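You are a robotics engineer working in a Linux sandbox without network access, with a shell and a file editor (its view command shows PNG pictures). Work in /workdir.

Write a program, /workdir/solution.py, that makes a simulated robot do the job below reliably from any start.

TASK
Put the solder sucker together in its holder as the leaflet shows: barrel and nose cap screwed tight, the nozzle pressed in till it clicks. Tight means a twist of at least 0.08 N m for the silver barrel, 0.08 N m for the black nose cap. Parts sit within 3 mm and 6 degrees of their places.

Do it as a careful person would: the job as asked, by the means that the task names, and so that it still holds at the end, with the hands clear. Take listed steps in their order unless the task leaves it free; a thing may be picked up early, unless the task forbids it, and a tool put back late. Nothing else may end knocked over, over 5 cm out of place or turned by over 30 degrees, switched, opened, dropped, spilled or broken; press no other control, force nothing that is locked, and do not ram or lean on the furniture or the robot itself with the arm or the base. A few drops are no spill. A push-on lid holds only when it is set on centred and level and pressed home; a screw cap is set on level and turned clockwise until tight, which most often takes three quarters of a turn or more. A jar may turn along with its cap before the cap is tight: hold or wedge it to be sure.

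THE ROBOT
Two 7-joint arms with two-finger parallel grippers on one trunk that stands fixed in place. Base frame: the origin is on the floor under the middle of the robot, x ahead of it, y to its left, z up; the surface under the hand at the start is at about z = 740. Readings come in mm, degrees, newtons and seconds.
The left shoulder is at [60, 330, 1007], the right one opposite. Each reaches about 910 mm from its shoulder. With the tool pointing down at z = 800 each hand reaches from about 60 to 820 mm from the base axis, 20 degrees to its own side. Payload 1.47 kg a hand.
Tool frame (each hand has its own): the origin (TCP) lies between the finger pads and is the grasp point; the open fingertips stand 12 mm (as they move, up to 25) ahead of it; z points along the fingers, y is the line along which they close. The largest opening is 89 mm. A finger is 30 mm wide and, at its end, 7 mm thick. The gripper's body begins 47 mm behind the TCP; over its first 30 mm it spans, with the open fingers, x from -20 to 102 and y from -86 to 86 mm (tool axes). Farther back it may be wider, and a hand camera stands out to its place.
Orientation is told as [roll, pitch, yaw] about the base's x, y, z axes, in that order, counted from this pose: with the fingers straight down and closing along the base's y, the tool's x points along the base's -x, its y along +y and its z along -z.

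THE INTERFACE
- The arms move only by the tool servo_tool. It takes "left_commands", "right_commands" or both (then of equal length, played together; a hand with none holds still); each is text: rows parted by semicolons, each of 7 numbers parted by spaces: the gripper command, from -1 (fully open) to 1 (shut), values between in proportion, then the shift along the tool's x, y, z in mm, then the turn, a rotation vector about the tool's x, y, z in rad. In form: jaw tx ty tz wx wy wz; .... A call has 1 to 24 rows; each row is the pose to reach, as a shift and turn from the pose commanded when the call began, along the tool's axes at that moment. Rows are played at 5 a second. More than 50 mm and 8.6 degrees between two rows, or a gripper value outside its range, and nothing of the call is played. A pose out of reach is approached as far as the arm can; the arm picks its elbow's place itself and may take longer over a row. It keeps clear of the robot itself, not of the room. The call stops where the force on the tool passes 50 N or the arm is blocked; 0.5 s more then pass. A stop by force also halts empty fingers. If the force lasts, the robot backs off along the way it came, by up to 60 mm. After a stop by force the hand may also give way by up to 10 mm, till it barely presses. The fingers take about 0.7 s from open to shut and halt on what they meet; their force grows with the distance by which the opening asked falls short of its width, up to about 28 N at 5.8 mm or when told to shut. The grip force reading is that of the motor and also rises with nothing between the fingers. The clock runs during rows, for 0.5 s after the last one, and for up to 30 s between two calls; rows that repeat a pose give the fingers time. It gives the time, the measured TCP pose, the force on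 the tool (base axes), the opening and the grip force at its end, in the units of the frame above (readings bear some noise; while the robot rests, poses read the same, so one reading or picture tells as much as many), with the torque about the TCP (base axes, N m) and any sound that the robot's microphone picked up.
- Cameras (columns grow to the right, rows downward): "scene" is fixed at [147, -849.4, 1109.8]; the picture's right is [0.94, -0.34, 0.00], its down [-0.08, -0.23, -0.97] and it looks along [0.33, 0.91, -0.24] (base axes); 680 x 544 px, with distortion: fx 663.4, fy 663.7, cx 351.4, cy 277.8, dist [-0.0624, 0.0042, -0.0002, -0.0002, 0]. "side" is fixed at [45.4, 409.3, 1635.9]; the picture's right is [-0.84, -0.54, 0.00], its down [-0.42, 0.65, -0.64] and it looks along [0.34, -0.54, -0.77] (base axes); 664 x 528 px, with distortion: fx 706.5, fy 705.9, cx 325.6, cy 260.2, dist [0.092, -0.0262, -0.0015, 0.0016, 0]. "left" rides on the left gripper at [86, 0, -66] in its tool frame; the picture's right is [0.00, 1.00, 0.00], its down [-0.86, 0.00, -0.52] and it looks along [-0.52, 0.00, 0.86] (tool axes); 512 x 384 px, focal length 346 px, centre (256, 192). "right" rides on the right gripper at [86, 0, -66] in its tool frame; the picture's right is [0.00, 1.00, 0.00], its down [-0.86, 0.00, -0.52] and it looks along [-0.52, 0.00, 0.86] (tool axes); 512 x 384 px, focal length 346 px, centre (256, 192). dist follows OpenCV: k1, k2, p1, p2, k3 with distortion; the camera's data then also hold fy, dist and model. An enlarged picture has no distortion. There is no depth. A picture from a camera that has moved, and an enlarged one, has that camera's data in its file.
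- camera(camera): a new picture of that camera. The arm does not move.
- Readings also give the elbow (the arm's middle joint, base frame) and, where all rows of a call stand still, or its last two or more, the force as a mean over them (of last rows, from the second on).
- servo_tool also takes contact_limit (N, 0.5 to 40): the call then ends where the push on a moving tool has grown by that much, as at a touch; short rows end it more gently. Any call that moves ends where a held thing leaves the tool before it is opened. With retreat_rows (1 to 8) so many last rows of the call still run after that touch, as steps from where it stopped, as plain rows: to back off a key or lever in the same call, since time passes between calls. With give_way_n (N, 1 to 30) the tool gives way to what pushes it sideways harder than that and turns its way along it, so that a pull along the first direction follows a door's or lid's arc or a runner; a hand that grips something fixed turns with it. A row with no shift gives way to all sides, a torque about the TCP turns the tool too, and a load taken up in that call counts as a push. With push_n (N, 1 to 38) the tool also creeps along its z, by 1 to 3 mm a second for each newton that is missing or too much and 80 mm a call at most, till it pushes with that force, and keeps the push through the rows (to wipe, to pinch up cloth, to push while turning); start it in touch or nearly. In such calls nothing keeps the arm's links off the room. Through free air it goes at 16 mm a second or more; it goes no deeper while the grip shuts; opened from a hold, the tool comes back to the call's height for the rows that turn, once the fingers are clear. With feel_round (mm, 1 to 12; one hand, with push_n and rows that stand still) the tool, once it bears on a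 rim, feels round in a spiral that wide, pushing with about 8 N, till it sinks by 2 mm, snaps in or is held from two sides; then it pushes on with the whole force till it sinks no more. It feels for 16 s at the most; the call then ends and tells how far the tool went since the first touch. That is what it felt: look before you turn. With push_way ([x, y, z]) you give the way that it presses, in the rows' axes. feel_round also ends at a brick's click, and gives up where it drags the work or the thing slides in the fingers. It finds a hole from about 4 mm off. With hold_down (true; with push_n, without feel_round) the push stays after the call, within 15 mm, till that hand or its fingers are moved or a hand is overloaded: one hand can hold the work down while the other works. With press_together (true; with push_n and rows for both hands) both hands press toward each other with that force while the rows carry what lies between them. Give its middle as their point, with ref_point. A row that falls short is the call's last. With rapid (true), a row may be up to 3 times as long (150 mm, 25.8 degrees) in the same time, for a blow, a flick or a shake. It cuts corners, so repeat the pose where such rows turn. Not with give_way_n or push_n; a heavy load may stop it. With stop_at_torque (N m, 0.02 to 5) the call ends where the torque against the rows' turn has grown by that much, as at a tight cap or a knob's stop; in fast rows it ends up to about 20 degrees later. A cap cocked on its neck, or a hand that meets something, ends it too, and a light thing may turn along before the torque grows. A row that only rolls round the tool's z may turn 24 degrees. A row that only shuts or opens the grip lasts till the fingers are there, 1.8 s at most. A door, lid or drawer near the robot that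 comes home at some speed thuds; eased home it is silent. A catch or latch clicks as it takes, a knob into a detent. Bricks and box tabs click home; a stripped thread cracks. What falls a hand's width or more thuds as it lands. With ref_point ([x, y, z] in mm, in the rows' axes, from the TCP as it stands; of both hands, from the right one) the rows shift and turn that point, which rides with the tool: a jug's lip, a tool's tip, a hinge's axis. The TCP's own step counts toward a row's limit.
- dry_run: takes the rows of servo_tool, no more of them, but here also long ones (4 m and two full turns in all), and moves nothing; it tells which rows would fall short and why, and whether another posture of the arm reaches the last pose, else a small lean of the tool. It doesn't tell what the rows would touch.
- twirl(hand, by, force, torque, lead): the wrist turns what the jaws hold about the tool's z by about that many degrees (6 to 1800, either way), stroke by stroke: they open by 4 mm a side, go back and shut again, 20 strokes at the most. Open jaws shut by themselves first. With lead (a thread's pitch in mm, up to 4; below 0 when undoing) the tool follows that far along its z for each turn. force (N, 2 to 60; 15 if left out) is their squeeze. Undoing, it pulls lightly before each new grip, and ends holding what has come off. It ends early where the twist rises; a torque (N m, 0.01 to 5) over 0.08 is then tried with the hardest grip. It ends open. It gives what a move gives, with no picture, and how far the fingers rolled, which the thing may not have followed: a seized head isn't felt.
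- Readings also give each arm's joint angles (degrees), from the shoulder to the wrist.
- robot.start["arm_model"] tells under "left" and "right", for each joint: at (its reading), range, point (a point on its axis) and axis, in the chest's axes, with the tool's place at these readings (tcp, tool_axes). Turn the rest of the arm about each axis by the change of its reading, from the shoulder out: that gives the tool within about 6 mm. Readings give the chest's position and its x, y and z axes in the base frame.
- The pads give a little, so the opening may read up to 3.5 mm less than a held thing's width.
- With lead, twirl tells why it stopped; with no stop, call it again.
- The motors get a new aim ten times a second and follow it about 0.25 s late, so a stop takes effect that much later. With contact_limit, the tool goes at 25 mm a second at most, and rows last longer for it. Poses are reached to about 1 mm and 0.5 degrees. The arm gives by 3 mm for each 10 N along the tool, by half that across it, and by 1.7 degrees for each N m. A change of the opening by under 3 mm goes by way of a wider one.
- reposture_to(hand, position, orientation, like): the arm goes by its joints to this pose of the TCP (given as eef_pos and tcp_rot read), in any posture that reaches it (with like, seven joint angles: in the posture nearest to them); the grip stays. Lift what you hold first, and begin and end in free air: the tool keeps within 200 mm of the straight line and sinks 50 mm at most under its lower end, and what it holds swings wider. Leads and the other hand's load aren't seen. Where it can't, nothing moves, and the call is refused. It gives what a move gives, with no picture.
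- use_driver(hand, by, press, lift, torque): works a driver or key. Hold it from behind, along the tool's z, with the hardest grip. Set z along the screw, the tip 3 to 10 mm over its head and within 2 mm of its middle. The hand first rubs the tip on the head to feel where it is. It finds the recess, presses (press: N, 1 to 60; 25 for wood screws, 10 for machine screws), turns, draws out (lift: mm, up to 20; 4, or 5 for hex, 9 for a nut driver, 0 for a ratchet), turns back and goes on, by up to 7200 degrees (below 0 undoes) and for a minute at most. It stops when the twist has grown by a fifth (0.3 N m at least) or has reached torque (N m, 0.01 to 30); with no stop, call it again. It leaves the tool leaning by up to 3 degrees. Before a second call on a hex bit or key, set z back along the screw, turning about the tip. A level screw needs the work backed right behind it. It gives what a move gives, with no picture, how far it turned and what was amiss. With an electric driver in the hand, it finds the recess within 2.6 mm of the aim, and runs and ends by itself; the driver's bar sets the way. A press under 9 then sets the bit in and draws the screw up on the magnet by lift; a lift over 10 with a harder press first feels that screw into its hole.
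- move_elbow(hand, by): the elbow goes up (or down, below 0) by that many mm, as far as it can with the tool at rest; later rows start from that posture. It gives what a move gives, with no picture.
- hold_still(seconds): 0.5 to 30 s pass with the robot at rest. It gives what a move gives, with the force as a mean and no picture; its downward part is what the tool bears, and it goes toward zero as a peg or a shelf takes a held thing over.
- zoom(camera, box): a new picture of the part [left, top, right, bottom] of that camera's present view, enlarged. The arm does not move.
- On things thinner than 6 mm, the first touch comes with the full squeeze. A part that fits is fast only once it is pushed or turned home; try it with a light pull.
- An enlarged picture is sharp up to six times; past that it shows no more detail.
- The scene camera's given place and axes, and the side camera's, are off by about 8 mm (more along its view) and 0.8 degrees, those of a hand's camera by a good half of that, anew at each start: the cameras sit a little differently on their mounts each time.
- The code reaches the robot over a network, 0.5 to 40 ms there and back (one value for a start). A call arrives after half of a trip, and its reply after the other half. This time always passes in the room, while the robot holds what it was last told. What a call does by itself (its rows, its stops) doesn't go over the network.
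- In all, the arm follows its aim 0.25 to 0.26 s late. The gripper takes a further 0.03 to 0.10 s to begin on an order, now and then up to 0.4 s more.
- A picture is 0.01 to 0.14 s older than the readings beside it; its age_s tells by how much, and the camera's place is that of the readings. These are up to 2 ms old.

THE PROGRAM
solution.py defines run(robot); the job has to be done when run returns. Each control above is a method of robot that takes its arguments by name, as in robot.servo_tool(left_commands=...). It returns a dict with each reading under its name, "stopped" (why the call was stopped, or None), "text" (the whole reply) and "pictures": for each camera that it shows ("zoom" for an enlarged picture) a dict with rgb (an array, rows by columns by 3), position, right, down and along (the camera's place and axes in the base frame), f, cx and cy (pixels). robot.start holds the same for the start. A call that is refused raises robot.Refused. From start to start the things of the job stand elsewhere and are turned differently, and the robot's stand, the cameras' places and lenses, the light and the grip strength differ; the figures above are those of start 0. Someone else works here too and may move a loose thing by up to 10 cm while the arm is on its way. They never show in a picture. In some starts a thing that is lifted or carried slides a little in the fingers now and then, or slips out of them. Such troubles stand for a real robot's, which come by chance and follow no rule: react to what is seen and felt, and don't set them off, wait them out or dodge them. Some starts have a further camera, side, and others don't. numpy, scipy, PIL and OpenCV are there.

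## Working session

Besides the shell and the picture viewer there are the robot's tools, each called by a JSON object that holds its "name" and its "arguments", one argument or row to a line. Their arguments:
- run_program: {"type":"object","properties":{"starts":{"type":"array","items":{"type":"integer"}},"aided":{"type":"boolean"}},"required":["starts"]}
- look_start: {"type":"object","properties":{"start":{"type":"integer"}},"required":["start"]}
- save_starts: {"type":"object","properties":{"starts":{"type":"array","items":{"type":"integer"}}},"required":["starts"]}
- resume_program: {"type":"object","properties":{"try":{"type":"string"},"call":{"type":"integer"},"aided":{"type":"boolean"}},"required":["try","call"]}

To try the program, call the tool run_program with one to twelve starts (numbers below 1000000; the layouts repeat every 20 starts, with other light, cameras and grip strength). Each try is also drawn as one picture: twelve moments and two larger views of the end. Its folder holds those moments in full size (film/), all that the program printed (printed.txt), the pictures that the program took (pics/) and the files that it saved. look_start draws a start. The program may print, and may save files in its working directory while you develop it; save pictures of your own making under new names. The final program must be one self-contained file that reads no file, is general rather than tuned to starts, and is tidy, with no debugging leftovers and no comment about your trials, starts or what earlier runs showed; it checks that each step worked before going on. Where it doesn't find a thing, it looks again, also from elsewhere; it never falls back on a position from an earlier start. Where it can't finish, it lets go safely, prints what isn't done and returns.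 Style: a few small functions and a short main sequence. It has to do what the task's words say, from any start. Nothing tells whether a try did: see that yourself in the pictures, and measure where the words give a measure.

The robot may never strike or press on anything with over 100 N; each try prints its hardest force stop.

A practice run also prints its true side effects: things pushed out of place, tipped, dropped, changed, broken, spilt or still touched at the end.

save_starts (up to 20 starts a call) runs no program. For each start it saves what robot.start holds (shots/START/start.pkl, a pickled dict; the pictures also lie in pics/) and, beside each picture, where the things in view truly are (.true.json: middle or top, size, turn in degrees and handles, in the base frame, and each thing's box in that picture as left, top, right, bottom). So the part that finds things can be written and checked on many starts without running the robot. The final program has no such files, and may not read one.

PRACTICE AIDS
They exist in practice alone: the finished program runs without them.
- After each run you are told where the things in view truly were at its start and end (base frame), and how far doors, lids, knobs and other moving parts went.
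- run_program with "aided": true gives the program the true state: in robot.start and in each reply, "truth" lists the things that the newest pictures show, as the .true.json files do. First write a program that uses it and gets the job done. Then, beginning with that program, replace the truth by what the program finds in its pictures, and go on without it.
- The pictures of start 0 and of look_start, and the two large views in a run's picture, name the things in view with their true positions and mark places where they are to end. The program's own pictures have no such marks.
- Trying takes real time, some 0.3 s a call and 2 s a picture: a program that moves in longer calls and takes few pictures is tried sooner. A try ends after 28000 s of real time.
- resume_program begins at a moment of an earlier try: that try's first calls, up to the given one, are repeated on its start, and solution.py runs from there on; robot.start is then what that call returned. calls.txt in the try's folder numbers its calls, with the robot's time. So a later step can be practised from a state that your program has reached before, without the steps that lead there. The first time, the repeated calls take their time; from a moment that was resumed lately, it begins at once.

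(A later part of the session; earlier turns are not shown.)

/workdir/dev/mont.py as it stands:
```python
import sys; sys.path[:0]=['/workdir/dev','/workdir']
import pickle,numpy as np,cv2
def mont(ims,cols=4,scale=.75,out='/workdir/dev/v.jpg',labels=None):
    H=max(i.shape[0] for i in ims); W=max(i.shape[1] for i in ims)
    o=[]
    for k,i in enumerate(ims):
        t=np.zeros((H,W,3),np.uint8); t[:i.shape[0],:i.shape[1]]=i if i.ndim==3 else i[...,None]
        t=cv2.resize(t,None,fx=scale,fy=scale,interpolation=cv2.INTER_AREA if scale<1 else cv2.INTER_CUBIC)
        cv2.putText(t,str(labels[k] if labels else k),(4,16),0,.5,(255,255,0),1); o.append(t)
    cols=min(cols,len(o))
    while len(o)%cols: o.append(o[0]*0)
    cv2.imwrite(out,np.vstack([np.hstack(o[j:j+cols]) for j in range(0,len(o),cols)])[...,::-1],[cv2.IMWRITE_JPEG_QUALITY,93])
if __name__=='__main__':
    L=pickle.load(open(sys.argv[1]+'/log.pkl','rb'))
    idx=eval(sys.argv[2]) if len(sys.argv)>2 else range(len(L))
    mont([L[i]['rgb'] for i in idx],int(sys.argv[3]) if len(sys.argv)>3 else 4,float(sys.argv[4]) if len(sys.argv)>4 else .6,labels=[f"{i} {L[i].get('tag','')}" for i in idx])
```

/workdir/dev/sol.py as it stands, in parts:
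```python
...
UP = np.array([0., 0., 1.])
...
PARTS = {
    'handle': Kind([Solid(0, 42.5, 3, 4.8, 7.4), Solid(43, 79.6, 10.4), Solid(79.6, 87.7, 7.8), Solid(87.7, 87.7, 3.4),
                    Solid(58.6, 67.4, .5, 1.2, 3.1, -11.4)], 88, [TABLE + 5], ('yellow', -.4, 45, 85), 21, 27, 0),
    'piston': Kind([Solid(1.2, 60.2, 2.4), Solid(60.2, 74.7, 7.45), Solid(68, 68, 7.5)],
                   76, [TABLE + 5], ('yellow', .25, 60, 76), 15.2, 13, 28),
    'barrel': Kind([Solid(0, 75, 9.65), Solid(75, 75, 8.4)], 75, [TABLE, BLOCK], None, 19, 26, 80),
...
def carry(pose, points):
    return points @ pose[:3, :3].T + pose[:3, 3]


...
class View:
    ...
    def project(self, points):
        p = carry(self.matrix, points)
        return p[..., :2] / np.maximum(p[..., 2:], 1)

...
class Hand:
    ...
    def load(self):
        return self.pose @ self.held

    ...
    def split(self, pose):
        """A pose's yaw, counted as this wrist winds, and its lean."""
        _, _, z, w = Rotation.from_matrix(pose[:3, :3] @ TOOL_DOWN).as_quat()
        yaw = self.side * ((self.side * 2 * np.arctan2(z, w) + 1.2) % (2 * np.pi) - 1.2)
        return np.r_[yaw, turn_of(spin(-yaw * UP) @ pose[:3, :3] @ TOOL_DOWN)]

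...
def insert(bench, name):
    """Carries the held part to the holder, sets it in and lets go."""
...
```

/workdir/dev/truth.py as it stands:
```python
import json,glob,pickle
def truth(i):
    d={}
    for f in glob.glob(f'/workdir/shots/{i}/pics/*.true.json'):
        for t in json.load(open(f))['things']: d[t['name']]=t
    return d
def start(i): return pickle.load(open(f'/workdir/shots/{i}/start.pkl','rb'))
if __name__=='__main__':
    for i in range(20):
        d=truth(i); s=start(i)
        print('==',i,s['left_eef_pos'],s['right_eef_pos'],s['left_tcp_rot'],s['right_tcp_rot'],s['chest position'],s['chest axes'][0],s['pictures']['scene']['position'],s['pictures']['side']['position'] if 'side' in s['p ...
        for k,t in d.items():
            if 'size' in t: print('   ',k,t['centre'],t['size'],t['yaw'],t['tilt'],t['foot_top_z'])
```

{"name": "run_program", "arguments": {
  "starts": [107,111,110,112,114,116,119,103]
}}

```text
start 107: the program ran to its end; ended at 898 s after 522 calls; force stops 0; side effects: none; picture: runs/022_start107/film.png
truly, at the start (base frame, mm): blue sucker handle middle [600.0, -71.0, 789.0], turned -94.0 degrees; brass piston middle [608.0, 19.0, 783.0], turned -94.0 degrees; steel spring middle [612.0, -187.0, 760.0], turned -61.0 degrees; yellow filter middle [503.0, 5.0, 771.0], turned 161.0 degrees; silver barrel middle [355.0, -174.0, 777.0], turned 27.0 degrees; black nose cap middle [546.0, 19.0, 774.0], turned 74.0 degrees; white nozzle middle [488.0, -65.0, 774.0], turned -94.0 degrees; yellow taped transformer middle [375.0, -490.0, 754.0], turned -84.0 degrees; silver heat sink middle [495.0, -490.0, 750.0], turned -95.0 degrees; sucker parts block middle [549.0, -21.0, 753.0], turned -94.0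 degrees; brown flat box left side middle [452.0, -576.0, 741.0], turned to 0.0 degrees (shut 90.0, open 0.0); brown flat box left front ear middle [357.0, -576.0, 741.0], turned to -0.0 degrees (shut 90.0, open 0.0); brown flat box left back ear middle [543.0, -576.0, 741.0], turned to 0.0 degrees (shut 90.0, open 0.0); leaflet middle [798.0, -207.0, 873.0], turned -82.0 degrees
truly, at the end (base frame, mm): blue sucker handle middle [484.0, -200.0, 792.0], turned -92.0 degrees; brass piston middle [485.0, -200.0, 814.0], turned -97.0 degrees; steel spring middle [485.0, -198.0, 872.0], turned -34.0 degrees; yellow filter middle [485.0, -199.0, 897.0], turned 162.0 degrees; silver barrel middle [485.0, -200.0, 866.0], turned 26.0 degrees; black nose cap middle [485.0, -200.0, 903.0], turned 72.0 degrees; white nozzle middle [485.0, -200.0, 919.0], turned -94.0 degrees; yellow taped transformer middle [375.0, -490.0, 754.0], turned -84.0 degrees; silver heat sink middle [495.0, -490.0, 750.0], turned -95.0 degrees; brown flat box left side middle [452.0, -576.0, 741.0], turned to 0.0 degrees (shut 90.0, open 0.0); brown flat box left front ear middle [357.0, -576.0, 741.0], turned to -0.0 degrees (shut 90.0, open 0.0); brown flat box left back ear middle [543.0, -576.0, 741.0], turned to 0.0 degrees (shut 90.0, open 0.0)
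truly, parts that move: brown flat box left side turns from 90 (shut) to 0 (open) degrees: 0 at the start, 0 to 0 on the way, 0 at the end; brown flat box left front ear turns from 90 (shut) to 0 (open) degrees: -0 at the start, -0 to -0 on the way, -0 at the end; brown flat box left back ear turns from 90 (shut) to 0 (open) degrees: 0 at the start, 0 to 0 on the way, 0 at the end; brown flat box left lid wing turns from 90 (shut) to 0 (open) degrees: 0 at the start, 0 to 0 on the way, 0 at the end

start 111: the program ran to its end; ended at 882 s after 504 calls; force stops 0; side effects: none; picture: runs/022_start111/film.png
truly, at the start (base frame, mm): blue sucker handle middle [402.0, -84.0, 789.0], turned -59.0 degrees; brass piston middle [356.0, -6.0, 783.0], turned -59.0 degrees; steel spring middle [489.0, 20.0, 760.0], turned 136.0 degrees; yellow filter middle [268.0, -46.0, 771.0], turned 131.0 degrees; silver barrel middle [546.0, -230.0, 777.0], turned 93.0 degrees; black nose cap middle [289.0, -86.0, 774.0], turned -123.0 degrees; white nozzle middle [307.0, -144.0, 774.0], turned -59.0 degrees; silver heat sink middle [445.0, -490.0, 750.0], turned -95.0 degrees; leaflet middle [712.0, -239.0, 873.0], turned -90.0 degrees; sucker parts block middle [331.0, -73.0, 753.0], turned -59.0 degrees; yellow taped transformer middle [325.0, -490.0, 754.0], turned -84.0 degrees; brown flat box left back ear middle [492.0, -576.0, 741.0], turned to 0.0 degrees (shut 90.0, open 0.0); brown flat box left side middle [401.0, -576.0, 741.0], turned to 0.0 degrees (shut 90.0, open 0.0); brown flat box left lid wing middle [582.0, -586.0, 741.0], turned to 0.0 degrees (shut 90.0, open 0.0); brown flat box left front ear middle [307.0, -576.0, 741.0],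 turned to -0.0 degrees (shut 90.0, open 0.0); brown flat box back wall middle [493.0, -690.0, 741.0], turned to -0.0 degrees (shut 90.0, open 0.0)
truly, at the end (base frame, mm): blue sucker handle middle [434.0, -200.0, 792.0], turned -91.0 degrees; brass piston middle [434.0, -200.0, 814.0], turned -59.0 degrees; steel spring middle [434.0, -199.0, 872.0], turned 135.0 degrees; yellow filter middle [435.0, -200.0, 897.0], turned 172.0 degrees; silver barrel middle [435.0, -200.0, 866.0], turned 92.0 degrees; black nose cap middle [435.0, -200.0, 903.0], turned -125.0 degrees; white nozzle middle [435.0, -200.0, 919.0], turned -57.0 degrees; silver heat sink middle [445.0, -490.0, 750.0], turned -95.0 degrees; yellow taped transformer middle [325.0, -490.0, 754.0], turned -84.0 degrees; leaflet middle [712.0, -239.0, 873.0], turned -90.0 degrees; brown flat box left side middle [401.0, -576.0, 741.0], turned to 0.0 degrees (shut 90.0, open 0.0); brown flat box left back ear middle [492.0, -576.0, 741.0], turned to 0.0 degrees (shut 90.0, open 0.0); brown flat box left front ear middle [307.0, -576.0, 741.0], turned to -0.0 degrees (shut 90.0, open 0.0)
truly, parts that move: brown flat box left back ear turns from 90 (shut) to 0 (open) degrees: 0 at the start, 0 to 0 on the way, 0 at the end; brown flat box left side turns from 90 (shut) to 0 (open) degrees: 0 at the start, 0 to 0 on the way, 0 at the end; brown flat box left lid wing turns from 90 (shut) to 0 (open) degrees: 0 at the start, 0 to 0 on the way, 0 at the end; brown flat box left front ear turns from 90 (shut) to 0 (open) degrees: -0 at the start, -0 to -0 on the way, -0 at the end; brown flat box back wall turns from 90 (shut) to 0 (open) degrees: -0 at the start, -0 to -0 on the way, -0 at the end

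start 110: the program ran to its end; ended at 1013 s after 661 calls; force stops 0; side effects: none; picture: runs/022_start110/film.png
truly, at the start (base frame, mm): blue sucker handle middle [512.0, 18.0, 789.0], turned -108.0 degrees; brass piston middle [541.0, 103.0, 783.0], turned -108.0 degrees; steel spring middle [346.0, 87.0, 760.0], turned 62.0 degrees; yellow filter middle [458.0, 83.0, 771.0], turned 141.0 degrees; silver barrel middle [268.0, 64.0, 777.0], turned -149.0 degrees; black nose cap middle [419.0, 96.0, 774.0], turned -108.0 degrees; white nozzle middle [405.0, 50.0, 774.0], turned -108.0 degrees; sucker parts block middle [475.0, 78.0, 753.0], turned -108.0 degrees; leaflet middle [710.0, -149.0, 873.0], turned -89.0 degrees; yellow taped transformer middle [325.0, -390.0, 754.0], turned -84.0 degrees; silver heat sink middle [445.0, -390.0, 750.0], turned -95.0 degrees
truly, at the end (base frame, mm): blue sucker handle middle [433.0, -100.0, 792.0], turned -89.0 degrees; brass piston middle [435.0, -101.0, 814.0], turned -101.0 degrees; steel spring middle [435.0, -99.0, 872.0], turned 65.0 degrees; yellow filter middle [469.0, 186.0, 745.0], turned -173.0 degrees; silver barrel middle [435.0, -100.0, 866.0], turned -148.0 degrees; black nose cap middle [440.0, 50.0, 774.0], turned -120.0 degrees; white nozzle middle [405.0, 50.0, 774.0], turned -108.0 degrees; silver heat sink middle [445.0, -390.0, 750.0], turned -95.0 degrees; yellow taped transformer middle [325.0, -390.0, 754.0], turned -84.0 degrees; brown flat box left side middle [401.0, -476.0, 741.0], turned to 0.0 degrees (shut 90.0, open 0.0); brown flat box left back ear middle [493.0, -476.0, 741.0], turned to 0.0 degrees (shut 90.0, open 0.0); brown flat box left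 front ear middle [307.0, -476.0, 741.0], turned to -0.0 degrees (shut 90.0, open 0.0); brown flat box left lid wing middle [583.0, -486.0, 741.0], turned to 0.0 degrees (shut 90.0, open 0.0); brown flat box middle [402.0, -590.0, 741.0], turned -90.0 degrees; brown flat box back wall middle [493.0, -590.0, 741.0], turned to -0.0 degrees (shut 90.0, open 0.0); leaflet middle [710.0, -149.0, 873.0], turned -89.0 degrees
truly, parts that move: brown flat box left side turns from 90 (shut) to 0 (open) degrees: 0 at the start, 0 to 0 on the way, 0 at the end; brown flat box left back ear turns from 90 (shut) to 0 (open) degrees: 0 at the start, 0 to 0 on the way, 0 at the end; brown flat box left front ear turns from 90 (shut) to 0 (open) degrees: -0 at the start, -0 to -0 on the way, -0 at the end; brown flat box left lid wing turns from 90 (shut) to 0 (open) degrees: 0 at the start, 0 to 0 on the way, 0 at the end; brown flat box back wall turns from 90 (shut) to 0 (open) degrees: -0 at the start, -0 to -0 on the way, -0 at the end; brown flat box front wall turns from 90 (shut) to 0 (open) degrees: -0 at the start, -0 to -0 on the way, -0 at the end
Trying again: the right hand did not get to [460.  82. 961.]: stopped in row 6 (right hand): the held thing left the tool; the commanded pose is now the measured one
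Trying again: the fingers closed to 0.0 mm on the filter
Trying again: the fingers closed to 0.2 mm on the filter
Trying again: the fingers closed to 0.0 mm on the filter
Trying again: the fingers closed to 0.0 mm on the filter
Not put in: filter, cap, nozzle; the filter could not be put in

start 112: the program ran to its end; ended at 917 s after 526 calls; force stops 0; side effects: none; picture: runs/022_start112/film.png
truly, at the start (base frame, mm): blue sucker handle middle [603.0, -14.0, 789.0], turned -115.0 degrees; brass piston middle [643.0, 67.0, 783.0], turned -115.0 degrees; steel spring middle [673.0, 56.0, 760.0], turned -43.0 degrees; yellow filter middle [541.0, 119.0, 771.0], turned -115.0 degrees; silver barrel middle [430.0, -36.0, 777.0], turned 35.0 degrees; black nose cap middle [586.0, 78.0, 774.0], turned 3.0 degrees; white nozzle middle [500.0, 32.0, 774.0], turned -115.0 degrees; silver heat sink middle [545.0, -440.0, 750.0], turned -95.0 degrees; yellow taped transformer middle [425.0, -440.0, 754.0], turned -84.0 degrees; sucker parts block middle [573.0, 51.0, 753.0], turned -115.0 degrees; brown flat box left side middle [502.0, -526.0, 741.0], turned to 0.0 degrees (shut 90.0, open 0.0); brown flat box left back ear middle [593.0, -526.0, 741.0], turned to 0.0 degrees (shut 90.0, open 0.0); leaflet middle [860.0, -102.0, 873.0], turned -88.0 degrees; brown flat box left front ear middle [407.0, -526.0, 741.0], turned to -0.0 degrees (shut 90.0, open 0.0); brown flat box left lid wing middle [683.0, -536.0, 741.0], turned to 0.0 degrees (shut 90.0, open 0.0)
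truly, at the end (base frame, mm): blue sucker handle middle [534.0, -149.0, 792.0], turned -90.0 degrees; brass piston middle [535.0, -149.0, 814.0], turned -115.0 degrees; steel spring middle [535.0, -150.0, 872.0], turned -51.0 degrees; yellow filter middle [535.0, -149.0, 897.0], turned -116.0 degrees; silver barrel middle [535.0, -149.0, 866.0], turned 39.0 degrees; black nose cap middle [535.0, -149.0, 903.0], turned 5.0 degrees; white nozzle middle [535.0, -150.0, 919.0], turned -115.0 degrees; yellow taped transformer middle [425.0, -440.0, 754.0], turned -84.0 degrees; silver heat sink middle [545.0, -440.0, 750.0], turned -95.0 degrees; brown flat box left front ear middle [407.0, -526.0, 741.0], turned to -0.0 degrees (shut 90.0, open 0.0); brown flat box left side middle [502.0, -526.0, 741.0], turned to 0.0 degrees (shut 90.0, open 0.0); brown flat box left back ear middle [593.0, -526.0, 741.0], turned to 0.0 degrees (shut 90.0, open 0.0)
truly, parts that move: brown flat box left side turns from 90 (shut) to 0 (open) degrees: 0 at the start, 0 to 0 on the way, 0 at the end; brown flat box left back ear turns from 90 (shut) to 0 (open) degrees: 0 at the start, 0 to 0 on the way, 0 at the end; brown flat box left front ear turns from 90 (shut) to 0 (open) degrees: -0 at the start, -0 to -0 on the way, -0 at the end; brown flat box left lid wing turns from 90 (shut) to 0 (open) degrees: 0 at the start, 0 to 0 on the way, 0 at the end; brown flat box front wall turns from 90 (shut) to 0 (open) degrees: -0 at the start, -0 to -0 on the way, -0 at the end; brown flat box wall top turns from 90 (shut) to 0 (open) degrees: -0 at the start, -0 to -0 on the way, -0 at the end; brown flat box inner wall turns from 90 (shut) to 0 (open) degrees: 0 at the start, 0 to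 0 on the way, 0 at the end; brown flat box back wall turns from 90 (shut) to 0 (open) degrees: -0 at the start, -0 to -0 on the way, -0 at the end

start 114: the program ran to its end; ended at 857 s after 500 calls; force stops 0; side effects: none; picture: runs/022_start114/film.png
truly, at the start (base frame, mm): blue sucker handle middle [543.0, 66.0, 789.0], turned -85.0 degrees; brass piston middle [536.0, 156.0, 783.0], turned -85.0 degrees; steel spring middle [587.0, -14.0, 760.0], turned 8.0 degrees; yellow filter middle [537.0, 120.0, 771.0], turned 21.0 degrees; silver barrel middle [339.0, 78.0, 777.0], turned -135.0 degrees; black nose cap middle [427.0, 101.0, 774.0], turned -85.0 degrees; white nozzle middle [431.0, 54.0, 774.0], turned -85.0 degrees; sucker parts block middle [484.0, 107.0, 753.0], turned -85.0 degrees; leaflet middle [729.0, -30.0, 873.0], turned -94.0 degrees; yellow taped transformer middle [375.0, -340.0, 754.0], turned -84.0 degrees; silver heat sink middle [495.0, -340.0, 750.0], turned -95.0 degrees; brown flat box left side middle [451.0, -426.0, 741.0], turned to 0.0 degrees (shut 90.0, open 0.0); brown flat box left front ear middle [357.0, -426.0, 741.0], turned to -0.0 degrees (shut 90.0, open 0.0); brown flat box left back ear middle [543.0, -426.0, 741.0], turned to 0.0 degrees (shut 90.0, open 0.0)
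truly, at the end (base frame, mm): blue sucker handle middle [483.0, -50.0, 792.0], turned -91.0 degrees; brass piston middle [484.0, -49.0, 814.0], turned -83.0 degrees; steel spring middle [485.0, -50.0, 872.0], turned 13.0 degrees; yellow filter middle [485.0, -50.0, 897.0], turned 25.0 degrees; silver barrel middle [485.0, -50.0, 866.0], turned -137.0 degrees; black nose cap middle [485.0, -50.0, 903.0], turned -56.0 degrees; white nozzle middle [485.0, -50.0, 919.0], turned -84.0 degrees; yellow taped transformer middle [375.0, -340.0, 754.0], turned -84.0 degrees; silver heat sink middle [495.0, -340.0, 750.0], turned -95.0 degrees; brown flat box left side middle [451.0, -426.0, 741.0], turned to 0.0 degrees (shut 90.0, open 0.0); brown flat box left front ear middle [357.0, -426.0, 741.0], turned to -0.0 degrees (shut 90.0, open 0.0); brown flat box left back ear middle [543.0, -426.0, 741.0], turned to 0.0 degrees (shut 90.0, open 0.0); brown flat box middle [452.0, -540.0, 741.0], turned -90.0 degrees; brown flat box front wall middle [360.0, -540.0, 741.0], turned to -0.0 degrees (shut 90.0, open 0.0); brown flat box wall top middle [334.0, -540.0, 741.0], turned to -0.0 degrees (shut 90.0, open 0.0); brown flat box back wall middle [543.0, -540.0, 741.0], turned to -0.0 degrees (shut 90.0, open 0.0)
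truly, parts that move: brown flat box left side turns from 90 (shut) to 0 (open) degrees: 0 at the start, 0 to 0 on the way, 0 at the end; brown flat box left front ear turns from 90 (shut) to 0 (open) degrees: -0 at the start, -0 to -0 on the way, -0 at the end; brown flat box left back ear turns from 90 (shut) to 0 (open) degrees: 0 at the start, 0 to 0 on the way, 0 at the end; brown flat box front wall turns from 90 (shut) to 0 (open) degrees: -0 at the start, -0 to -0 on the way, -0 at the end; brown flat box wall top turns from 90 (shut) to 0 (open) degrees: -0 at the start, -0 to -0 on the way, -0 at the end; brown flat box back wall turns from 90 (shut) to 0 (open) degrees: -0 at the start, -0 to -0 on the way, -0 at the end; brown flat box left lid wing turns from 90 (shut) to 0 (open) degrees: 0 at the start, 0 to 0 on the way, 0 at the end

start 116: the program ran to its end; ended at 907 s after 517 calls; force stops 0; side effects: none; picture: runs/022_start116/film.png
truly, at the start (base frame, mm): blue sucker handle middle [528.0, 45.0, 789.0], turned -89.0 degrees; brass piston middle [527.0, 135.0, 783.0], turned -89.0 degrees; steel spring middle [598.0, 172.0, 760.0], turned -86.0 degrees; yellow filter middle [421.0, 116.0, 771.0], turned 77.0 degrees; silver barrel middle [281.0, 164.0, 777.0], turned 74.0 degrees; black nose cap middle [468.0, 34.0, 774.0], turned -108.0 degrees; white nozzle middle [415.0, 41.0, 774.0], turned -89.0 degrees; sucker parts block middle [472.0, 90.0, 753.0], turned -89.0 degrees; silver heat sink middle [445.0, -340.0, 750.0], turned -95.0 degrees; yellow taped transformer middle [325.0, -340.0, 754.0], turned -84.0 degrees; leaflet middle [736.0, 65.0, 873.0], turned -92.0 degrees; brown flat box left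 side middle [401.0, -426.0, 741.0], turned to 0.0 degrees (shut 90.0, open 0.0); brown flat box left back ear middle [492.0, -426.0, 741.0], turned to 0.0 degrees (shut 90.0, open 0.0); brown flat box left front ear middle [307.0, -426.0, 741.0], turned to -0.0 degrees (shut 90.0, open 0.0)
truly, at the end (base frame, mm): blue sucker handle middle [434.0, -50.0, 792.0], turned -91.0 degrees; brass piston middle [435.0, -50.0, 814.0], turned -90.0 degrees; steel spring middle [434.0, -48.0, 872.0], turned -78.0 degrees; yellow filter middle [434.0, -49.0, 897.0], turned 82.0 degrees; silver barrel middle [435.0, -50.0, 866.0], turned 73.0 degrees; black nose cap middle [435.0, -50.0, 903.0], turned -124.0 degrees; white nozzle middle [435.0, -50.0, 920.0], turned -88.0 degrees; silver heat sink middle [445.0, -340.0, 750.0], turned -95.0 degrees; yellow taped transformer middle [325.0, -340.0, 754.0], turned -84.0 degrees; brown flat box left side middle [401.0, -426.0, 741.0], turned to 0.0 degrees (shut 90.0, open 0.0); brown flat box left back ear middle [492.0, -426.0, 741.0], turned to 0.0 degrees (shut 90.0, open 0.0); brown flat box left front ear middle [307.0, -426.0, 741.0], turned to -0.0 degrees (shut 90.0, open 0.0); brown flat box left lid wing middle [582.0, -436.0, 741.0], turned to 0.0 degrees (shut 90.0, open 0.0); brown flat box middle [401.0, -540.0, 741.0], turned -90.0 degrees; brown flat box back wall middle [493.0, -540.0, 741.0], turned to -0.0 degrees (shut 90.0, open 0.0); brown flat box front wall middle [310.0, -540.0, 741.0], turned to -0.0 degrees (shut 90.0, open 0.0)
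truly, parts that move: brown flat box left side turns from 90 (shut) to 0 (open) degrees: 0 at the start, 0 to 0 on the way, 0 at the end; brown flat box left back ear turns from 90 (shut) to 0 (open) degrees: 0 at the start, 0 to 0 on the way, 0 at the end; brown flat box left front ear turns from 90 (shut) to 0 (open) degrees: -0 at the start, -0 to -0 on the way, -0 at the end; brown flat box left lid wing turns from 90 (shut) to 0 (open) degrees: 0 at the start, 0 to 0 on the way, 0 at the end; brown flat box back wall turns from 90 (shut) to 0 (open) degrees: -0 at the start, -0 to -0 on the way, -0 at the end; brown flat box front wall turns from 90 (shut) to 0 (open) degrees: -0 at the start, -0 to -0 on the way, -0 at the end

start 119: the program ran to its end; ended at 952 s after 580 calls; force stops 0; side effects: none; picture: runs/022_start119/film.png
truly, at the start (base frame, mm): blue sucker handle middle [369.0, -7.0, 789.0], turned -88.0 degrees; brass piston middle [368.0, 84.0, 783.0], turned -88.0 degrees; steel spring middle [265.0, 179.0, 760.0], turned 24.0 degrees; yellow filter middle [330.0, 101.0, 771.0], turned 107.0 degrees; silver barrel middle [489.0, -2.0, 777.0], turned -167.0 degrees; black nose cap middle [255.0, 36.0, 774.0], turned -88.0 degrees; white nozzle middle [257.0, -12.0, 774.0], turned -88.0 degrees; silver heat sink middle [445.0, -340.0, 750.0], turned -95.0 degrees; yellow taped transformer middle [325.0, -340.0, 754.0], turned -84.0 degrees; leaflet middle [715.0, 91.0, 873.0], turned -76.0 degrees; sucker parts block middle [313.0, 38.0, 753.0], turned -88.0 degrees; brown flat box left side middle [401.0, -426.0, 741.0], turned to 0.0 degrees (shut 90.0, open 0.0); brown flat box left back ear middle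 [493.0, -426.0, 741.0], turned to 0.0 degrees (shut 90.0, open 0.0); brown flat box left front ear middle [307.0, -426.0, 741.0], turned to -0.0 degrees (shut 90.0, open 0.0); brown flat box left lid wing middle [583.0, -436.0, 741.0], turned to 0.0 degrees (shut 90.0, open 0.0)
truly, at the end (base frame, mm): blue sucker handle middle [434.0, -50.0, 792.0], turned -91.0 degrees; brass piston middle [435.0, -49.0, 814.0], turned -89.0 degrees; steel spring middle [435.0, -49.0, 872.0], turned 16.0 degrees; yellow filter middle [435.0, -49.0, 897.0], turned 84.0 degrees; silver barrel middle [435.0, -50.0, 866.0], turned -169.0 degrees; black nose cap middle [435.0, -50.0, 903.0], turned -95.0 degrees; white nozzle middle [435.0, -50.0, 919.0], turned -88.0 degrees; silver heat sink middle [445.0, -340.0, 750.0], turned -95.0 degrees; yellow taped transformer middle [325.0, -340.0, 754.0], turned -84.0 degrees; brown flat box left side middle [401.0, -426.0, 741.0], turned to 0.0 degrees (shut 90.0, open 0.0); brown flat box left back ear middle [493.0, -426.0, 741.0], turned to 0.0 degrees (shut 90.0, open 0.0); brown flat box left front ear middle [307.0, -426.0, 741.0], turned to -0.0 degrees (shut 90.0, open 0.0); brown flat box left lid wing middle [583.0, -436.0, 741.0], turned to 0.0 degrees (shut 90.0, open 0.0); brown flat box middle [402.0, -540.0, 741.0], turned -90.0 degrees; brown flat box back wall middle [493.0, -540.0, 741.0], turned to -0.0 degrees (shut 90.0, open 0.0); brown flat box front wall middle [310.0, -540.0, 741.0], turned to -0.0 degrees (shut 90.0, open 0.0)
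truly, parts that move: brown flat box left side turns from 90 (shut) to 0 (open) degrees: 0 at the start, 0 to 0 on the way, 0 at the end; brown flat box left back ear turns from 90 (shut) to 0 (open) degrees: 0 at the start, 0 to 0 on the way, 0 at the end; brown flat box left front ear turns from 90 (shut) to 0 (open) degrees: -0 at the start, -0 to -0 on the way, -0 at the end; brown flat box left lid wing turns from 90 (shut) to 0 (open) degrees: 0 at the start, 0 to 0 on the way, 0 at the end; brown flat box back wall turns from 90 (shut) to 0 (open) degrees: -0 at the start, -0 to -0 on the way, -0 at the end; brown flat box front wall turns from 90 (shut) to 0 (open) degrees: -0 at the start, -0 to -0 on the way, -0 at the end
Trying again: the fingers closed to 0.0 mm on the cap

start 103: the program ran to its end; ended at 872 s after 502 calls; force stops 0; side effects: none; picture: runs/022_start103/film.png
truly, at the start (base frame, mm): blue sucker handle middle [559.0, 71.0, 789.0], turned -88.0 degrees; brass piston middle [557.0, 162.0, 783.0], turned -88.0 degrees; steel spring middle [378.0, 103.0, 760.0], turned -175.0 degrees; yellow filter middle [524.0, 150.0, 771.0], turned -110.0 degrees; silver barrel middle [493.0, 225.0, 777.0], turned 142.0 degrees; black nose cap middle [506.0, 56.0, 774.0], turned 1.0 degrees; white nozzle middle [446.0, 65.0, 774.0], turned -88.0 degrees; sucker parts block middle [503.0, 115.0, 753.0], turned -88.0 degrees; silver heat sink middle [495.0, -290.0, 750.0], turned -95.0 degrees; yellow taped transformer middle [375.0, -290.0, 754.0], turned -84.0 degrees; leaflet middle [807.0, -3.0, 873.0], turned -90.0 degrees; brown flat box left side middle [451.0, -376.0, 741.0], turned to 0.0 degrees (shut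 90.0, open 0.0); brown flat box left back ear middle [543.0, -376.0, 741.0], turned to 0.0 degrees (shut 90.0, open 0.0)
truly, at the end (base frame, mm): blue sucker handle middle [484.0, 0.0, 792.0], turned -92.0 degrees; brass piston middle [484.0, 0.0, 814.0], turned -91.0 degrees; steel spring middle [484.0, 0.0, 872.0], turned -167.0 degrees; yellow filter middle [485.0, 0.0, 897.0], turned -119.0 degrees; silver barrel middle [485.0, 0.0, 866.0], turned 140.0 degrees; black nose cap middle [485.0, 0.0, 903.0], turned -30.0 degrees; white nozzle middle [485.0, 0.0, 919.0], turned -74.0 degrees; yellow taped transformer middle [375.0, -290.0, 754.0], turned -84.0 degrees; brown flat box left side middle [451.0, -376.0, 741.0], turned to 0.0 degrees (shut 90.0, open 0.0); silver heat sink middle [495.0, -290.0, 750.0], turned -95.0 degrees; brown flat box left front ear middle [357.0, -376.0, 741.0], turned to -0.0 degrees (shut 90.0, open 0.0); brown flat box left back ear middle [543.0, -376.0, 741.0], turned to 0.0 degrees (shut 90.0, open 0.0); brown flat box middle [451.0, -490.0, 741.0], turned -90.0 degrees; brown flat box front wall middle [360.0, -490.0, 741.0], turned to -0.0 degrees (shut 90.0, open 0.0); brown flat box wall top middle [334.0, -490.0, 741.0], turned to -0.0 degrees (shut 90.0, open 0.0); brown flat box back wall middle [543.0, -490.0, 741.0], turned to -0.0 degrees (shut 90.0, open 0.0)
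truly, parts that move: brown flat box left side turns from 90 (shut) to 0 (open) degrees: 0 at the start, 0 to 0 on the way, 0 at the end; brown flat box left back ear turns from 90 (shut) to 0 (open) degrees: 0 at the start, 0 to 0 on the way, 0 at the end; brown flat box left front ear turns from 90 (shut) to 0 (open) degrees: -0 at the start, -0 to -0 on the way, -0 at the end; brown flat box front wall turns from 90 (shut) to 0 (open) degrees: -0 at the start, -0 to -0 on the way, -0 at the end; brown flat box wall top turns from 90 (shut) to 0 (open) degrees: -0 at the start, -0 to -0 on the way, -0 at the end; brown flat box back wall turns from 90 (shut) to 0 (open) degrees: -0 at the start, -0 to -0 on the way, -0 at the end; brown flat box left lid wing turns from 90 (shut) to 0 (open) degrees: 0 at the start, 0 to 0 on the way, 0 at the end; brown flat box inner wall turns from 90 (shut) to 0 (open) degrees: 0 at the start, 0 to 0 on the way, 0 at the end
```

```bash
cd /workdir/dev; cp sol.py sol_v4.py
grep -v '^\[' ../runs/022_start110/o.txt | awk '/NEG filter/{p=1} p' | grep -v "search [cn]\|NEG\|fit stack\|^;" | cut -c1-250 | head -24; grep -B9 -A3 "held thing left" ../runs/022_start110/c.txt | cut -c1-220 | head -14
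```

```text
0.6605789 -0.0057696067 
  fit filter 0.47 foot [458.33  83.17 765.57] axis [0. 0.] yaw 0.0 | moved [ 0.33 -0.83 -0.43] top [ 0.33 -0.83 -0.43] pics [42, 43]
#351 t586.8 servo_tool right n6 {} -> [458.3, 80.0, 962.3] [0.8, -0.4, -15.2] F[-0.8, 0.1, -0.7] T[0.02, -0.02, -0.02] gap 0.0 20.4 heard: thud stopped in row 6 (right hand): the held thing left the tool; the commanded pose is now the measured one
>> Trying again: the right hand did not get to [460.  82. 961.]: stopped in row 6 (right hand): the held thing left the tool; the commanded pose is now the measured one
  search filter [(0.42, 468, 188, 740), (0.17, 432, -102, 740), (0.16, 467, 189, 766), (0.14, 434, -100, 766)]
  loose {'filter': [468, 188, 740], 'cap': [438, 51, 766], 'nozzle': [404, 50, 760]}
0.59319896 -0.0013238937 
0.64015096 -0.011480443 
  fit filter 0.50 foot [468.63 186.57 739.17] axis [0. 0.] yaw 0.0 | moved [ 0.13 -0.93 -0.83] top [ 0.13 -0.93 -0.83] pics [46, 47]
>> Trying again: the fingers closed to 0.0 mm on the filter
#420 t686.0 servo_tool right n8 {} -> [466.7, 186.6, 1047.3] [-0.1, -0.1, -0.1] F[-0.4, 1.0, 0.1] T[-0.03, -0.04, 0.02] gap 26.8 0.0 
  search filter [(0.43, 468, 186, 740), (0.16, 468, 188, 766), (0.12, 437, -100, 766), (0.11, 437, -100, 740)]
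  loose {'filter': [468, 186, 740], 'cap': [440, 51, 766], 'nozzle': [404, 50, 760]}
0.65864605 0.0017454028 
0.6554423 0.0009681918 
  fit filter 0.51 foot [468.72 186.49 739.35] axis [0. 0.] yaw 0.0 | moved [ 0.22  0.49 -0.65] top [ 0.22  0.49 -0.65] pics [50, 51]
>> Trying again: the fingers closed to 0.2 mm on the filter
#488 t780.2 servo_tool right n8 {} -> [468.3, 185.2, 1047.8] [0.1, 0.0, 0.2] F[0.5, 0.6, -0.9] T[0.01, -0.02, 0.01] gap 26.8 0.1 
  search filter [(0.44, 468, 186, 740), (0.17, 468, 186, 766), (0.15, 434, -99, 766), (0.15, 432, -100, 740)]
  loose {'filter': [468, 186, 740], 'cap': [440, 51, 766], 'nozzle': [404, 50, 760]}
0.6113305 -0.01379519 
0.6170614 -0.0010098368 
  fit filter 0.52 foot [468.76 186.39 739.32] axis [0. 0.] yaw 0.0 | moved [ 0.26  0.39 -0.68] top [ 0.26  0.39 -0.68] pics [54, 55]
>> Trying again: the fingers closed to 0.0 mm on the filter
#342 t574.6 servo_tool right n3 {'contact_limit': 5} -> [459.2, 83.8, 799.0] [0.0, -0.1, -14.7] F[-0.4, -0.7, 4.3] T[-0.1, 0.02, 0.03] gap 26.8 0.6  [-104.4, -37.2, 145.6, 101.4, 26.5, 49.6, -136.2]
#343 t575.8 servo_tool right n3 {} -> [459.3, 83.6, 799.0] [0.1, -0.2, -14.6] F[-0.7, 1.0, 5.7] T[-0.17, 0.04, -0.02] gap 26.8 0.0  [-104.4, -37.2, 145.6, 101.5, 26.5, 49.5, -136.3]
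#344 t576.9 servo_tool right n3 {} -> [458.7, 83.5, 799.0] [0.1, -0.3, -14.6] F[0.1, 0.9, 9.8] T[-0.21, 0.08, -0.01] gap 26.8 0.0  [-104.2, -37.1, 145.5, 101.7, 26.5, 49.4, -136.2]
#345 t578.0 servo_tool right n3 {} -> [459.6, 83.9, 798.8] [0.1, -0.4, -14.7] F[-0.2, 0.6, 13.0] T[-0.33, 0.07, 0.03] gap 26.8 0.2  [-104.2, -37.3, 145.5, 101.5, 26.5, 49.3, -136.2]
#346 t579.1 servo_tool right n3 {} -> [458.6, 83.3, 798.9] [0.2, -0.5, -14.6] F[1.4, 2.2, 15.3] T[-0.38, 0.05, 0.03] gap 26.8 0.0  [-104.0, -37.1, 145.4, 101.8, 26.5, 49.1, -136.2]
#347 t580.6 servo_tool right n4 {} -> [459.5, 81.3, 798.4] [0.1, -0.4, -14.9] F[1.8, -1.7, 14.5] T[-0.21, 0.03, 0.05] gap 15.0 5.9  [-104.2, -37.1, 145.3, 101.9, 26.6, 49.1, -136.2]
#348 t582.1 servo_tool right n4 {} -> [459.3, 81.7, 798.4] [0.3, -0.4, -14.7] F[1.9, 0.5, 15.4] T[-0.16, 0.02, 0.02] gap 14.3 26.2  [-104.1, -37.0, 145.3, 102.1, 26.7, 48.8, -136.4]
#349 t583.8 servo_tool right n6 {} -> [455.5, 80.7, 815.5] [-0.1, 0.0, -14.6] F[0.2, 0.1, -0.2] T[0.01, -0.01, 0.02] gap 14.3 26.2  [-103.0, -35.1, 144.0, 102.1, 25.6, 51.3, -135.8]
#350 t585.1 servo_tool right n4 {} -> [459.5, 81.5, 826.9] [0.3, -0.1, -15.1] F[-0.4, -0.3, 0.4] T[0.0, 0.01, 0.0] gap 14.3 26.0  [-102.9, -34.4, 143.3, 101.3, 25.3, 52.3, -135.3]
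#351 t586.8 servo_tool right n6 {} -> [458.3, 80.0, 962.3] [0.8, -0.4, -15.2] F[-0.8, 0.1, -0.7] T[0.02, -0.02, -0.02] gap 0.0 20.4 heard: thud stopped in row 6 (right hand): the held thing left the tool; the commanded p
#352 t587.9 servo_tool right n3 {} -> [458.3, 80.1, 961.9] [0.7, -0.4, -15.2] F[-0.7, -0.2, 0.1] T[-0.01, -0.02, -0.01] gap 0.0 20.7  [-101.1, -23.9, 139.7, 92.7, 16.5, 68.6, -129.7]
#353 t589.4 servo_tool right n4 {} -> [458.7, 81.0, 961.9] [0.7, -0.4, -15.2] F[0.2, -0.7, 0.2] T[-0.01, 0.01, -0.01] gap 26.6 0.2  [-101.2, -24.1, 139.7, 92.5, 16.6, 68.7, -129.7]
#354 t591.1 servo_tool right n6 {} -> [458.3, 80.8, 1006.3] [0.7, -0.4, -15.2] F[1.2, -0.8, -1.1] T[0.0, 0.0, -0.03] gap 26.6 0.1  [-100.7, -23.0, 138.0, 86.8, 15.8, 75.4, -129.0]
```

```bash
cd /workdir/dev; grep "loose" ../runs/022_start110/o.txt | head -1; grep -n "^#33[3-9] \|^#34[01] " ../runs/022_start110/c.txt | cut -c1-150; python - <<'E'
import pickle,cv2,numpy as np,glob
from mont import mont
ims=[cv2.imread(glob.glob(f'/workdir/runs/022_start110/d/{i:03d}_*')[0])[...,::-1] for i in (42,43,46)]
views,_,_=pickle.load(open('/workdir/runs/022_start110/ov2.pkl','rb'))
v=views[0]; c=v.project(np.array([460,100,760.])).astype(int); ims.append(v.rgb[max(c[1]-192,0):c[1]+192,max(c[0]-300,0):c[0]+300])
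mont(ims,4,.7)
E
```

```text
  loose {'handle': [514, 18, 745], 'piston': [540, 104, 745], 'barrel': [268, 64, 740], 'spring': [346, 87, 740], 'filter': [458, 84, 766], 'cap': [419, 96, 766], 'nozzle': [404, 50, 760]}
254:#333 t556.2 servo_tool right n10 {} -> [429.6, -362.4, 1099.0] [0.0, 0.0, -45.3] F[-0.8, -0.5, 0.3] T[0.01, -0.03, 0.04] gap 88.8 0.1  [-105.3, 45
255:#334 t557.0 reposture_to right n1 {'position': [430.0, -360.0, 1100.0], 'orientation': [0, 0, -45]} -> [429.9, -360.2, 1100.0] [-0.1, 0.0, -45.3] 
256:#335 t560.4 servo_tool right n14 {} -> [455.8, 86.7, 955.3] [0.0, -0.2, -74.6] F[0.4, 0.3, -0.4] T[0.01, -0.01, -0.02] gap 88.8 0.1  [-93.4, -29.5
257:#337 t563.1 servo_tool right n11 {} -> [458.1, 82.0, 954.2] [0.1, 0.0, -15.1] F[0.0, 0.7, 0.4] T[0.02, 0.0, 0.01] gap 88.8 0.1  [-101.9, -25.0, 14
258:#339 t565.4 servo_tool right n4 {} -> [458.2, 82.0, 954.1] [0.1, 0.0, -15.1] F[-0.1, 1.0, 0.9] T[0.0, 0.0, -0.02] gap 26.8 0.1  [-101.9, -25.0, 14
259:#340 t566.5 servo_tool right n3 {} -> [457.8, 83.4, 954.0] [0.1, 0.0, -15.1] F[-0.2, -0.7, 0.2] T[0.01, -0.02, 0.03] gap 26.8 0.0  [-101.8, -25.2,
260:#341 t573.2 servo_tool right n6 {'contact_limit': 5} -> [458.6, 83.9, 808.7] [0.1, 0.0, -15.1] F[-0.6, -0.1, -0.5] T[-0.01, 0.0, 0.03] gap 26.8 0.
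```

View /workdir/dev/v.jpg

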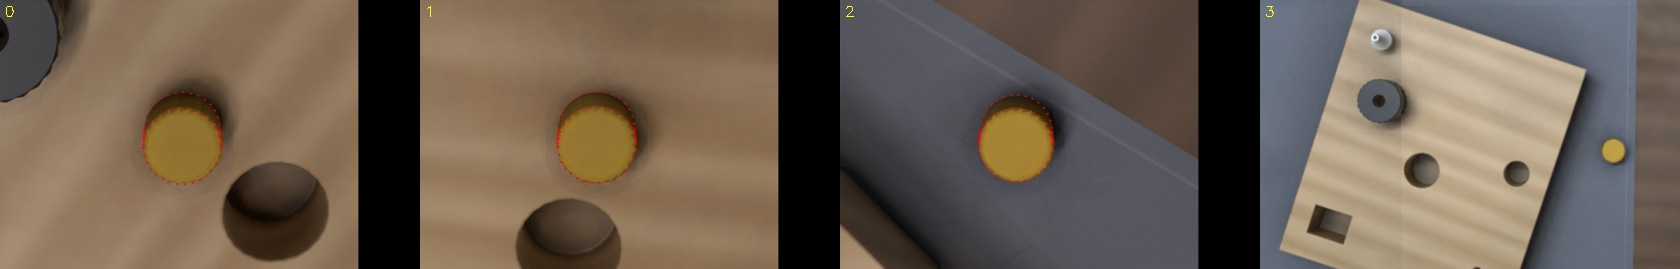

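```bash
cd /workdir/dev; python - <<'E'
import pickle,glob,numpy as np
from sol import *
for d in sorted(glob.glob('/workdir/runs/02[0-2]_*/fits.pkl')):
    out=[]; seen=set()
    for f in pickle.load(open(d,'rb')):
        if f['name'] in PARTS and len(f['views'])==3 and f['name'] not in seen:
            seen.add(f['name']); m=np.linalg.inv(f['pose'])@f['result']; p=UP*f['pivot']
            sh=carry(m,p)-p; tilt=np.degrees(np.arccos(min(m[2,2],1)))
            if np.linalg.norm(sh)>1.7 or tilt>2.2: out.append(f"{f['name']} {sh.round(1)} {tilt:.1f}")
    if out: print(d.split('/')[-2],out)
E
python - <<'E'
import sys; sys.path.insert(0,'/workdir/dev')
from truth import *
import numpy as np
o=[]
for i in range(20):
    t=truth(i); c=lambda n:np.array(t[n]['centre'][:2]); a=np.radians(t['sucker parts block']['yaw']+90); R=np.array([[np.cos(a),-np.sin(a)],[np.sin(a),np.cos(a)]])
    o.append(np.r_[[(c(n)-c('sucker parts block'))@R for n in('blue sucker handle','brass piston','white nozzle')]].ravel())
print(np.mean(o,0).round(1),np.std(o,0).round(1))
E
```

```text
020_start78 ['handle [-0.7 -1.2  1.7] 1.0']
021_start80 ['handle [-0.7 -0.3  1.6] 0.4']
021_start83 ['handle [-1.4  0.4  1.8] 0.8', 'cap [-0.3 -0.9  0.5] 3.3']
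021_start85 ['handle [-1.1  0.1  1.8] 0.8']
021_start87 ['handle [-0.5 -0.1  1.9] 0.8']
021_start91 ['handle [-0.5 -0.2  2.4] 0.5']
022_start110 ['handle [-1.1  0.5  2.4] 1.0']
022_start111 ['handle [-0.9  0.1  1.5] 0.6', 'spring [0.1 0.5 2. ] 1.3']
022_start112 ['handle [-0.6 -0.9  1.4] 0.6']
022_start114 ['handle [-0.8 -0.1  2. ] 0.6', 'nozzle [-1.  -0.8  1.1] 0.7']
022_start116 ['filter [-0.3 -0.2  2. ] 0.0', 'nozzle [-0.4 -1.4  1.4] 1.1']
022_start119 ['handle [-0.7 -0.6  1.6] 0.2']
[ 54.6 -45.9  55.7  44.5 -57.8 -48.1] [0.4 0.5 0.5 0.6 0.4 0.3]
```

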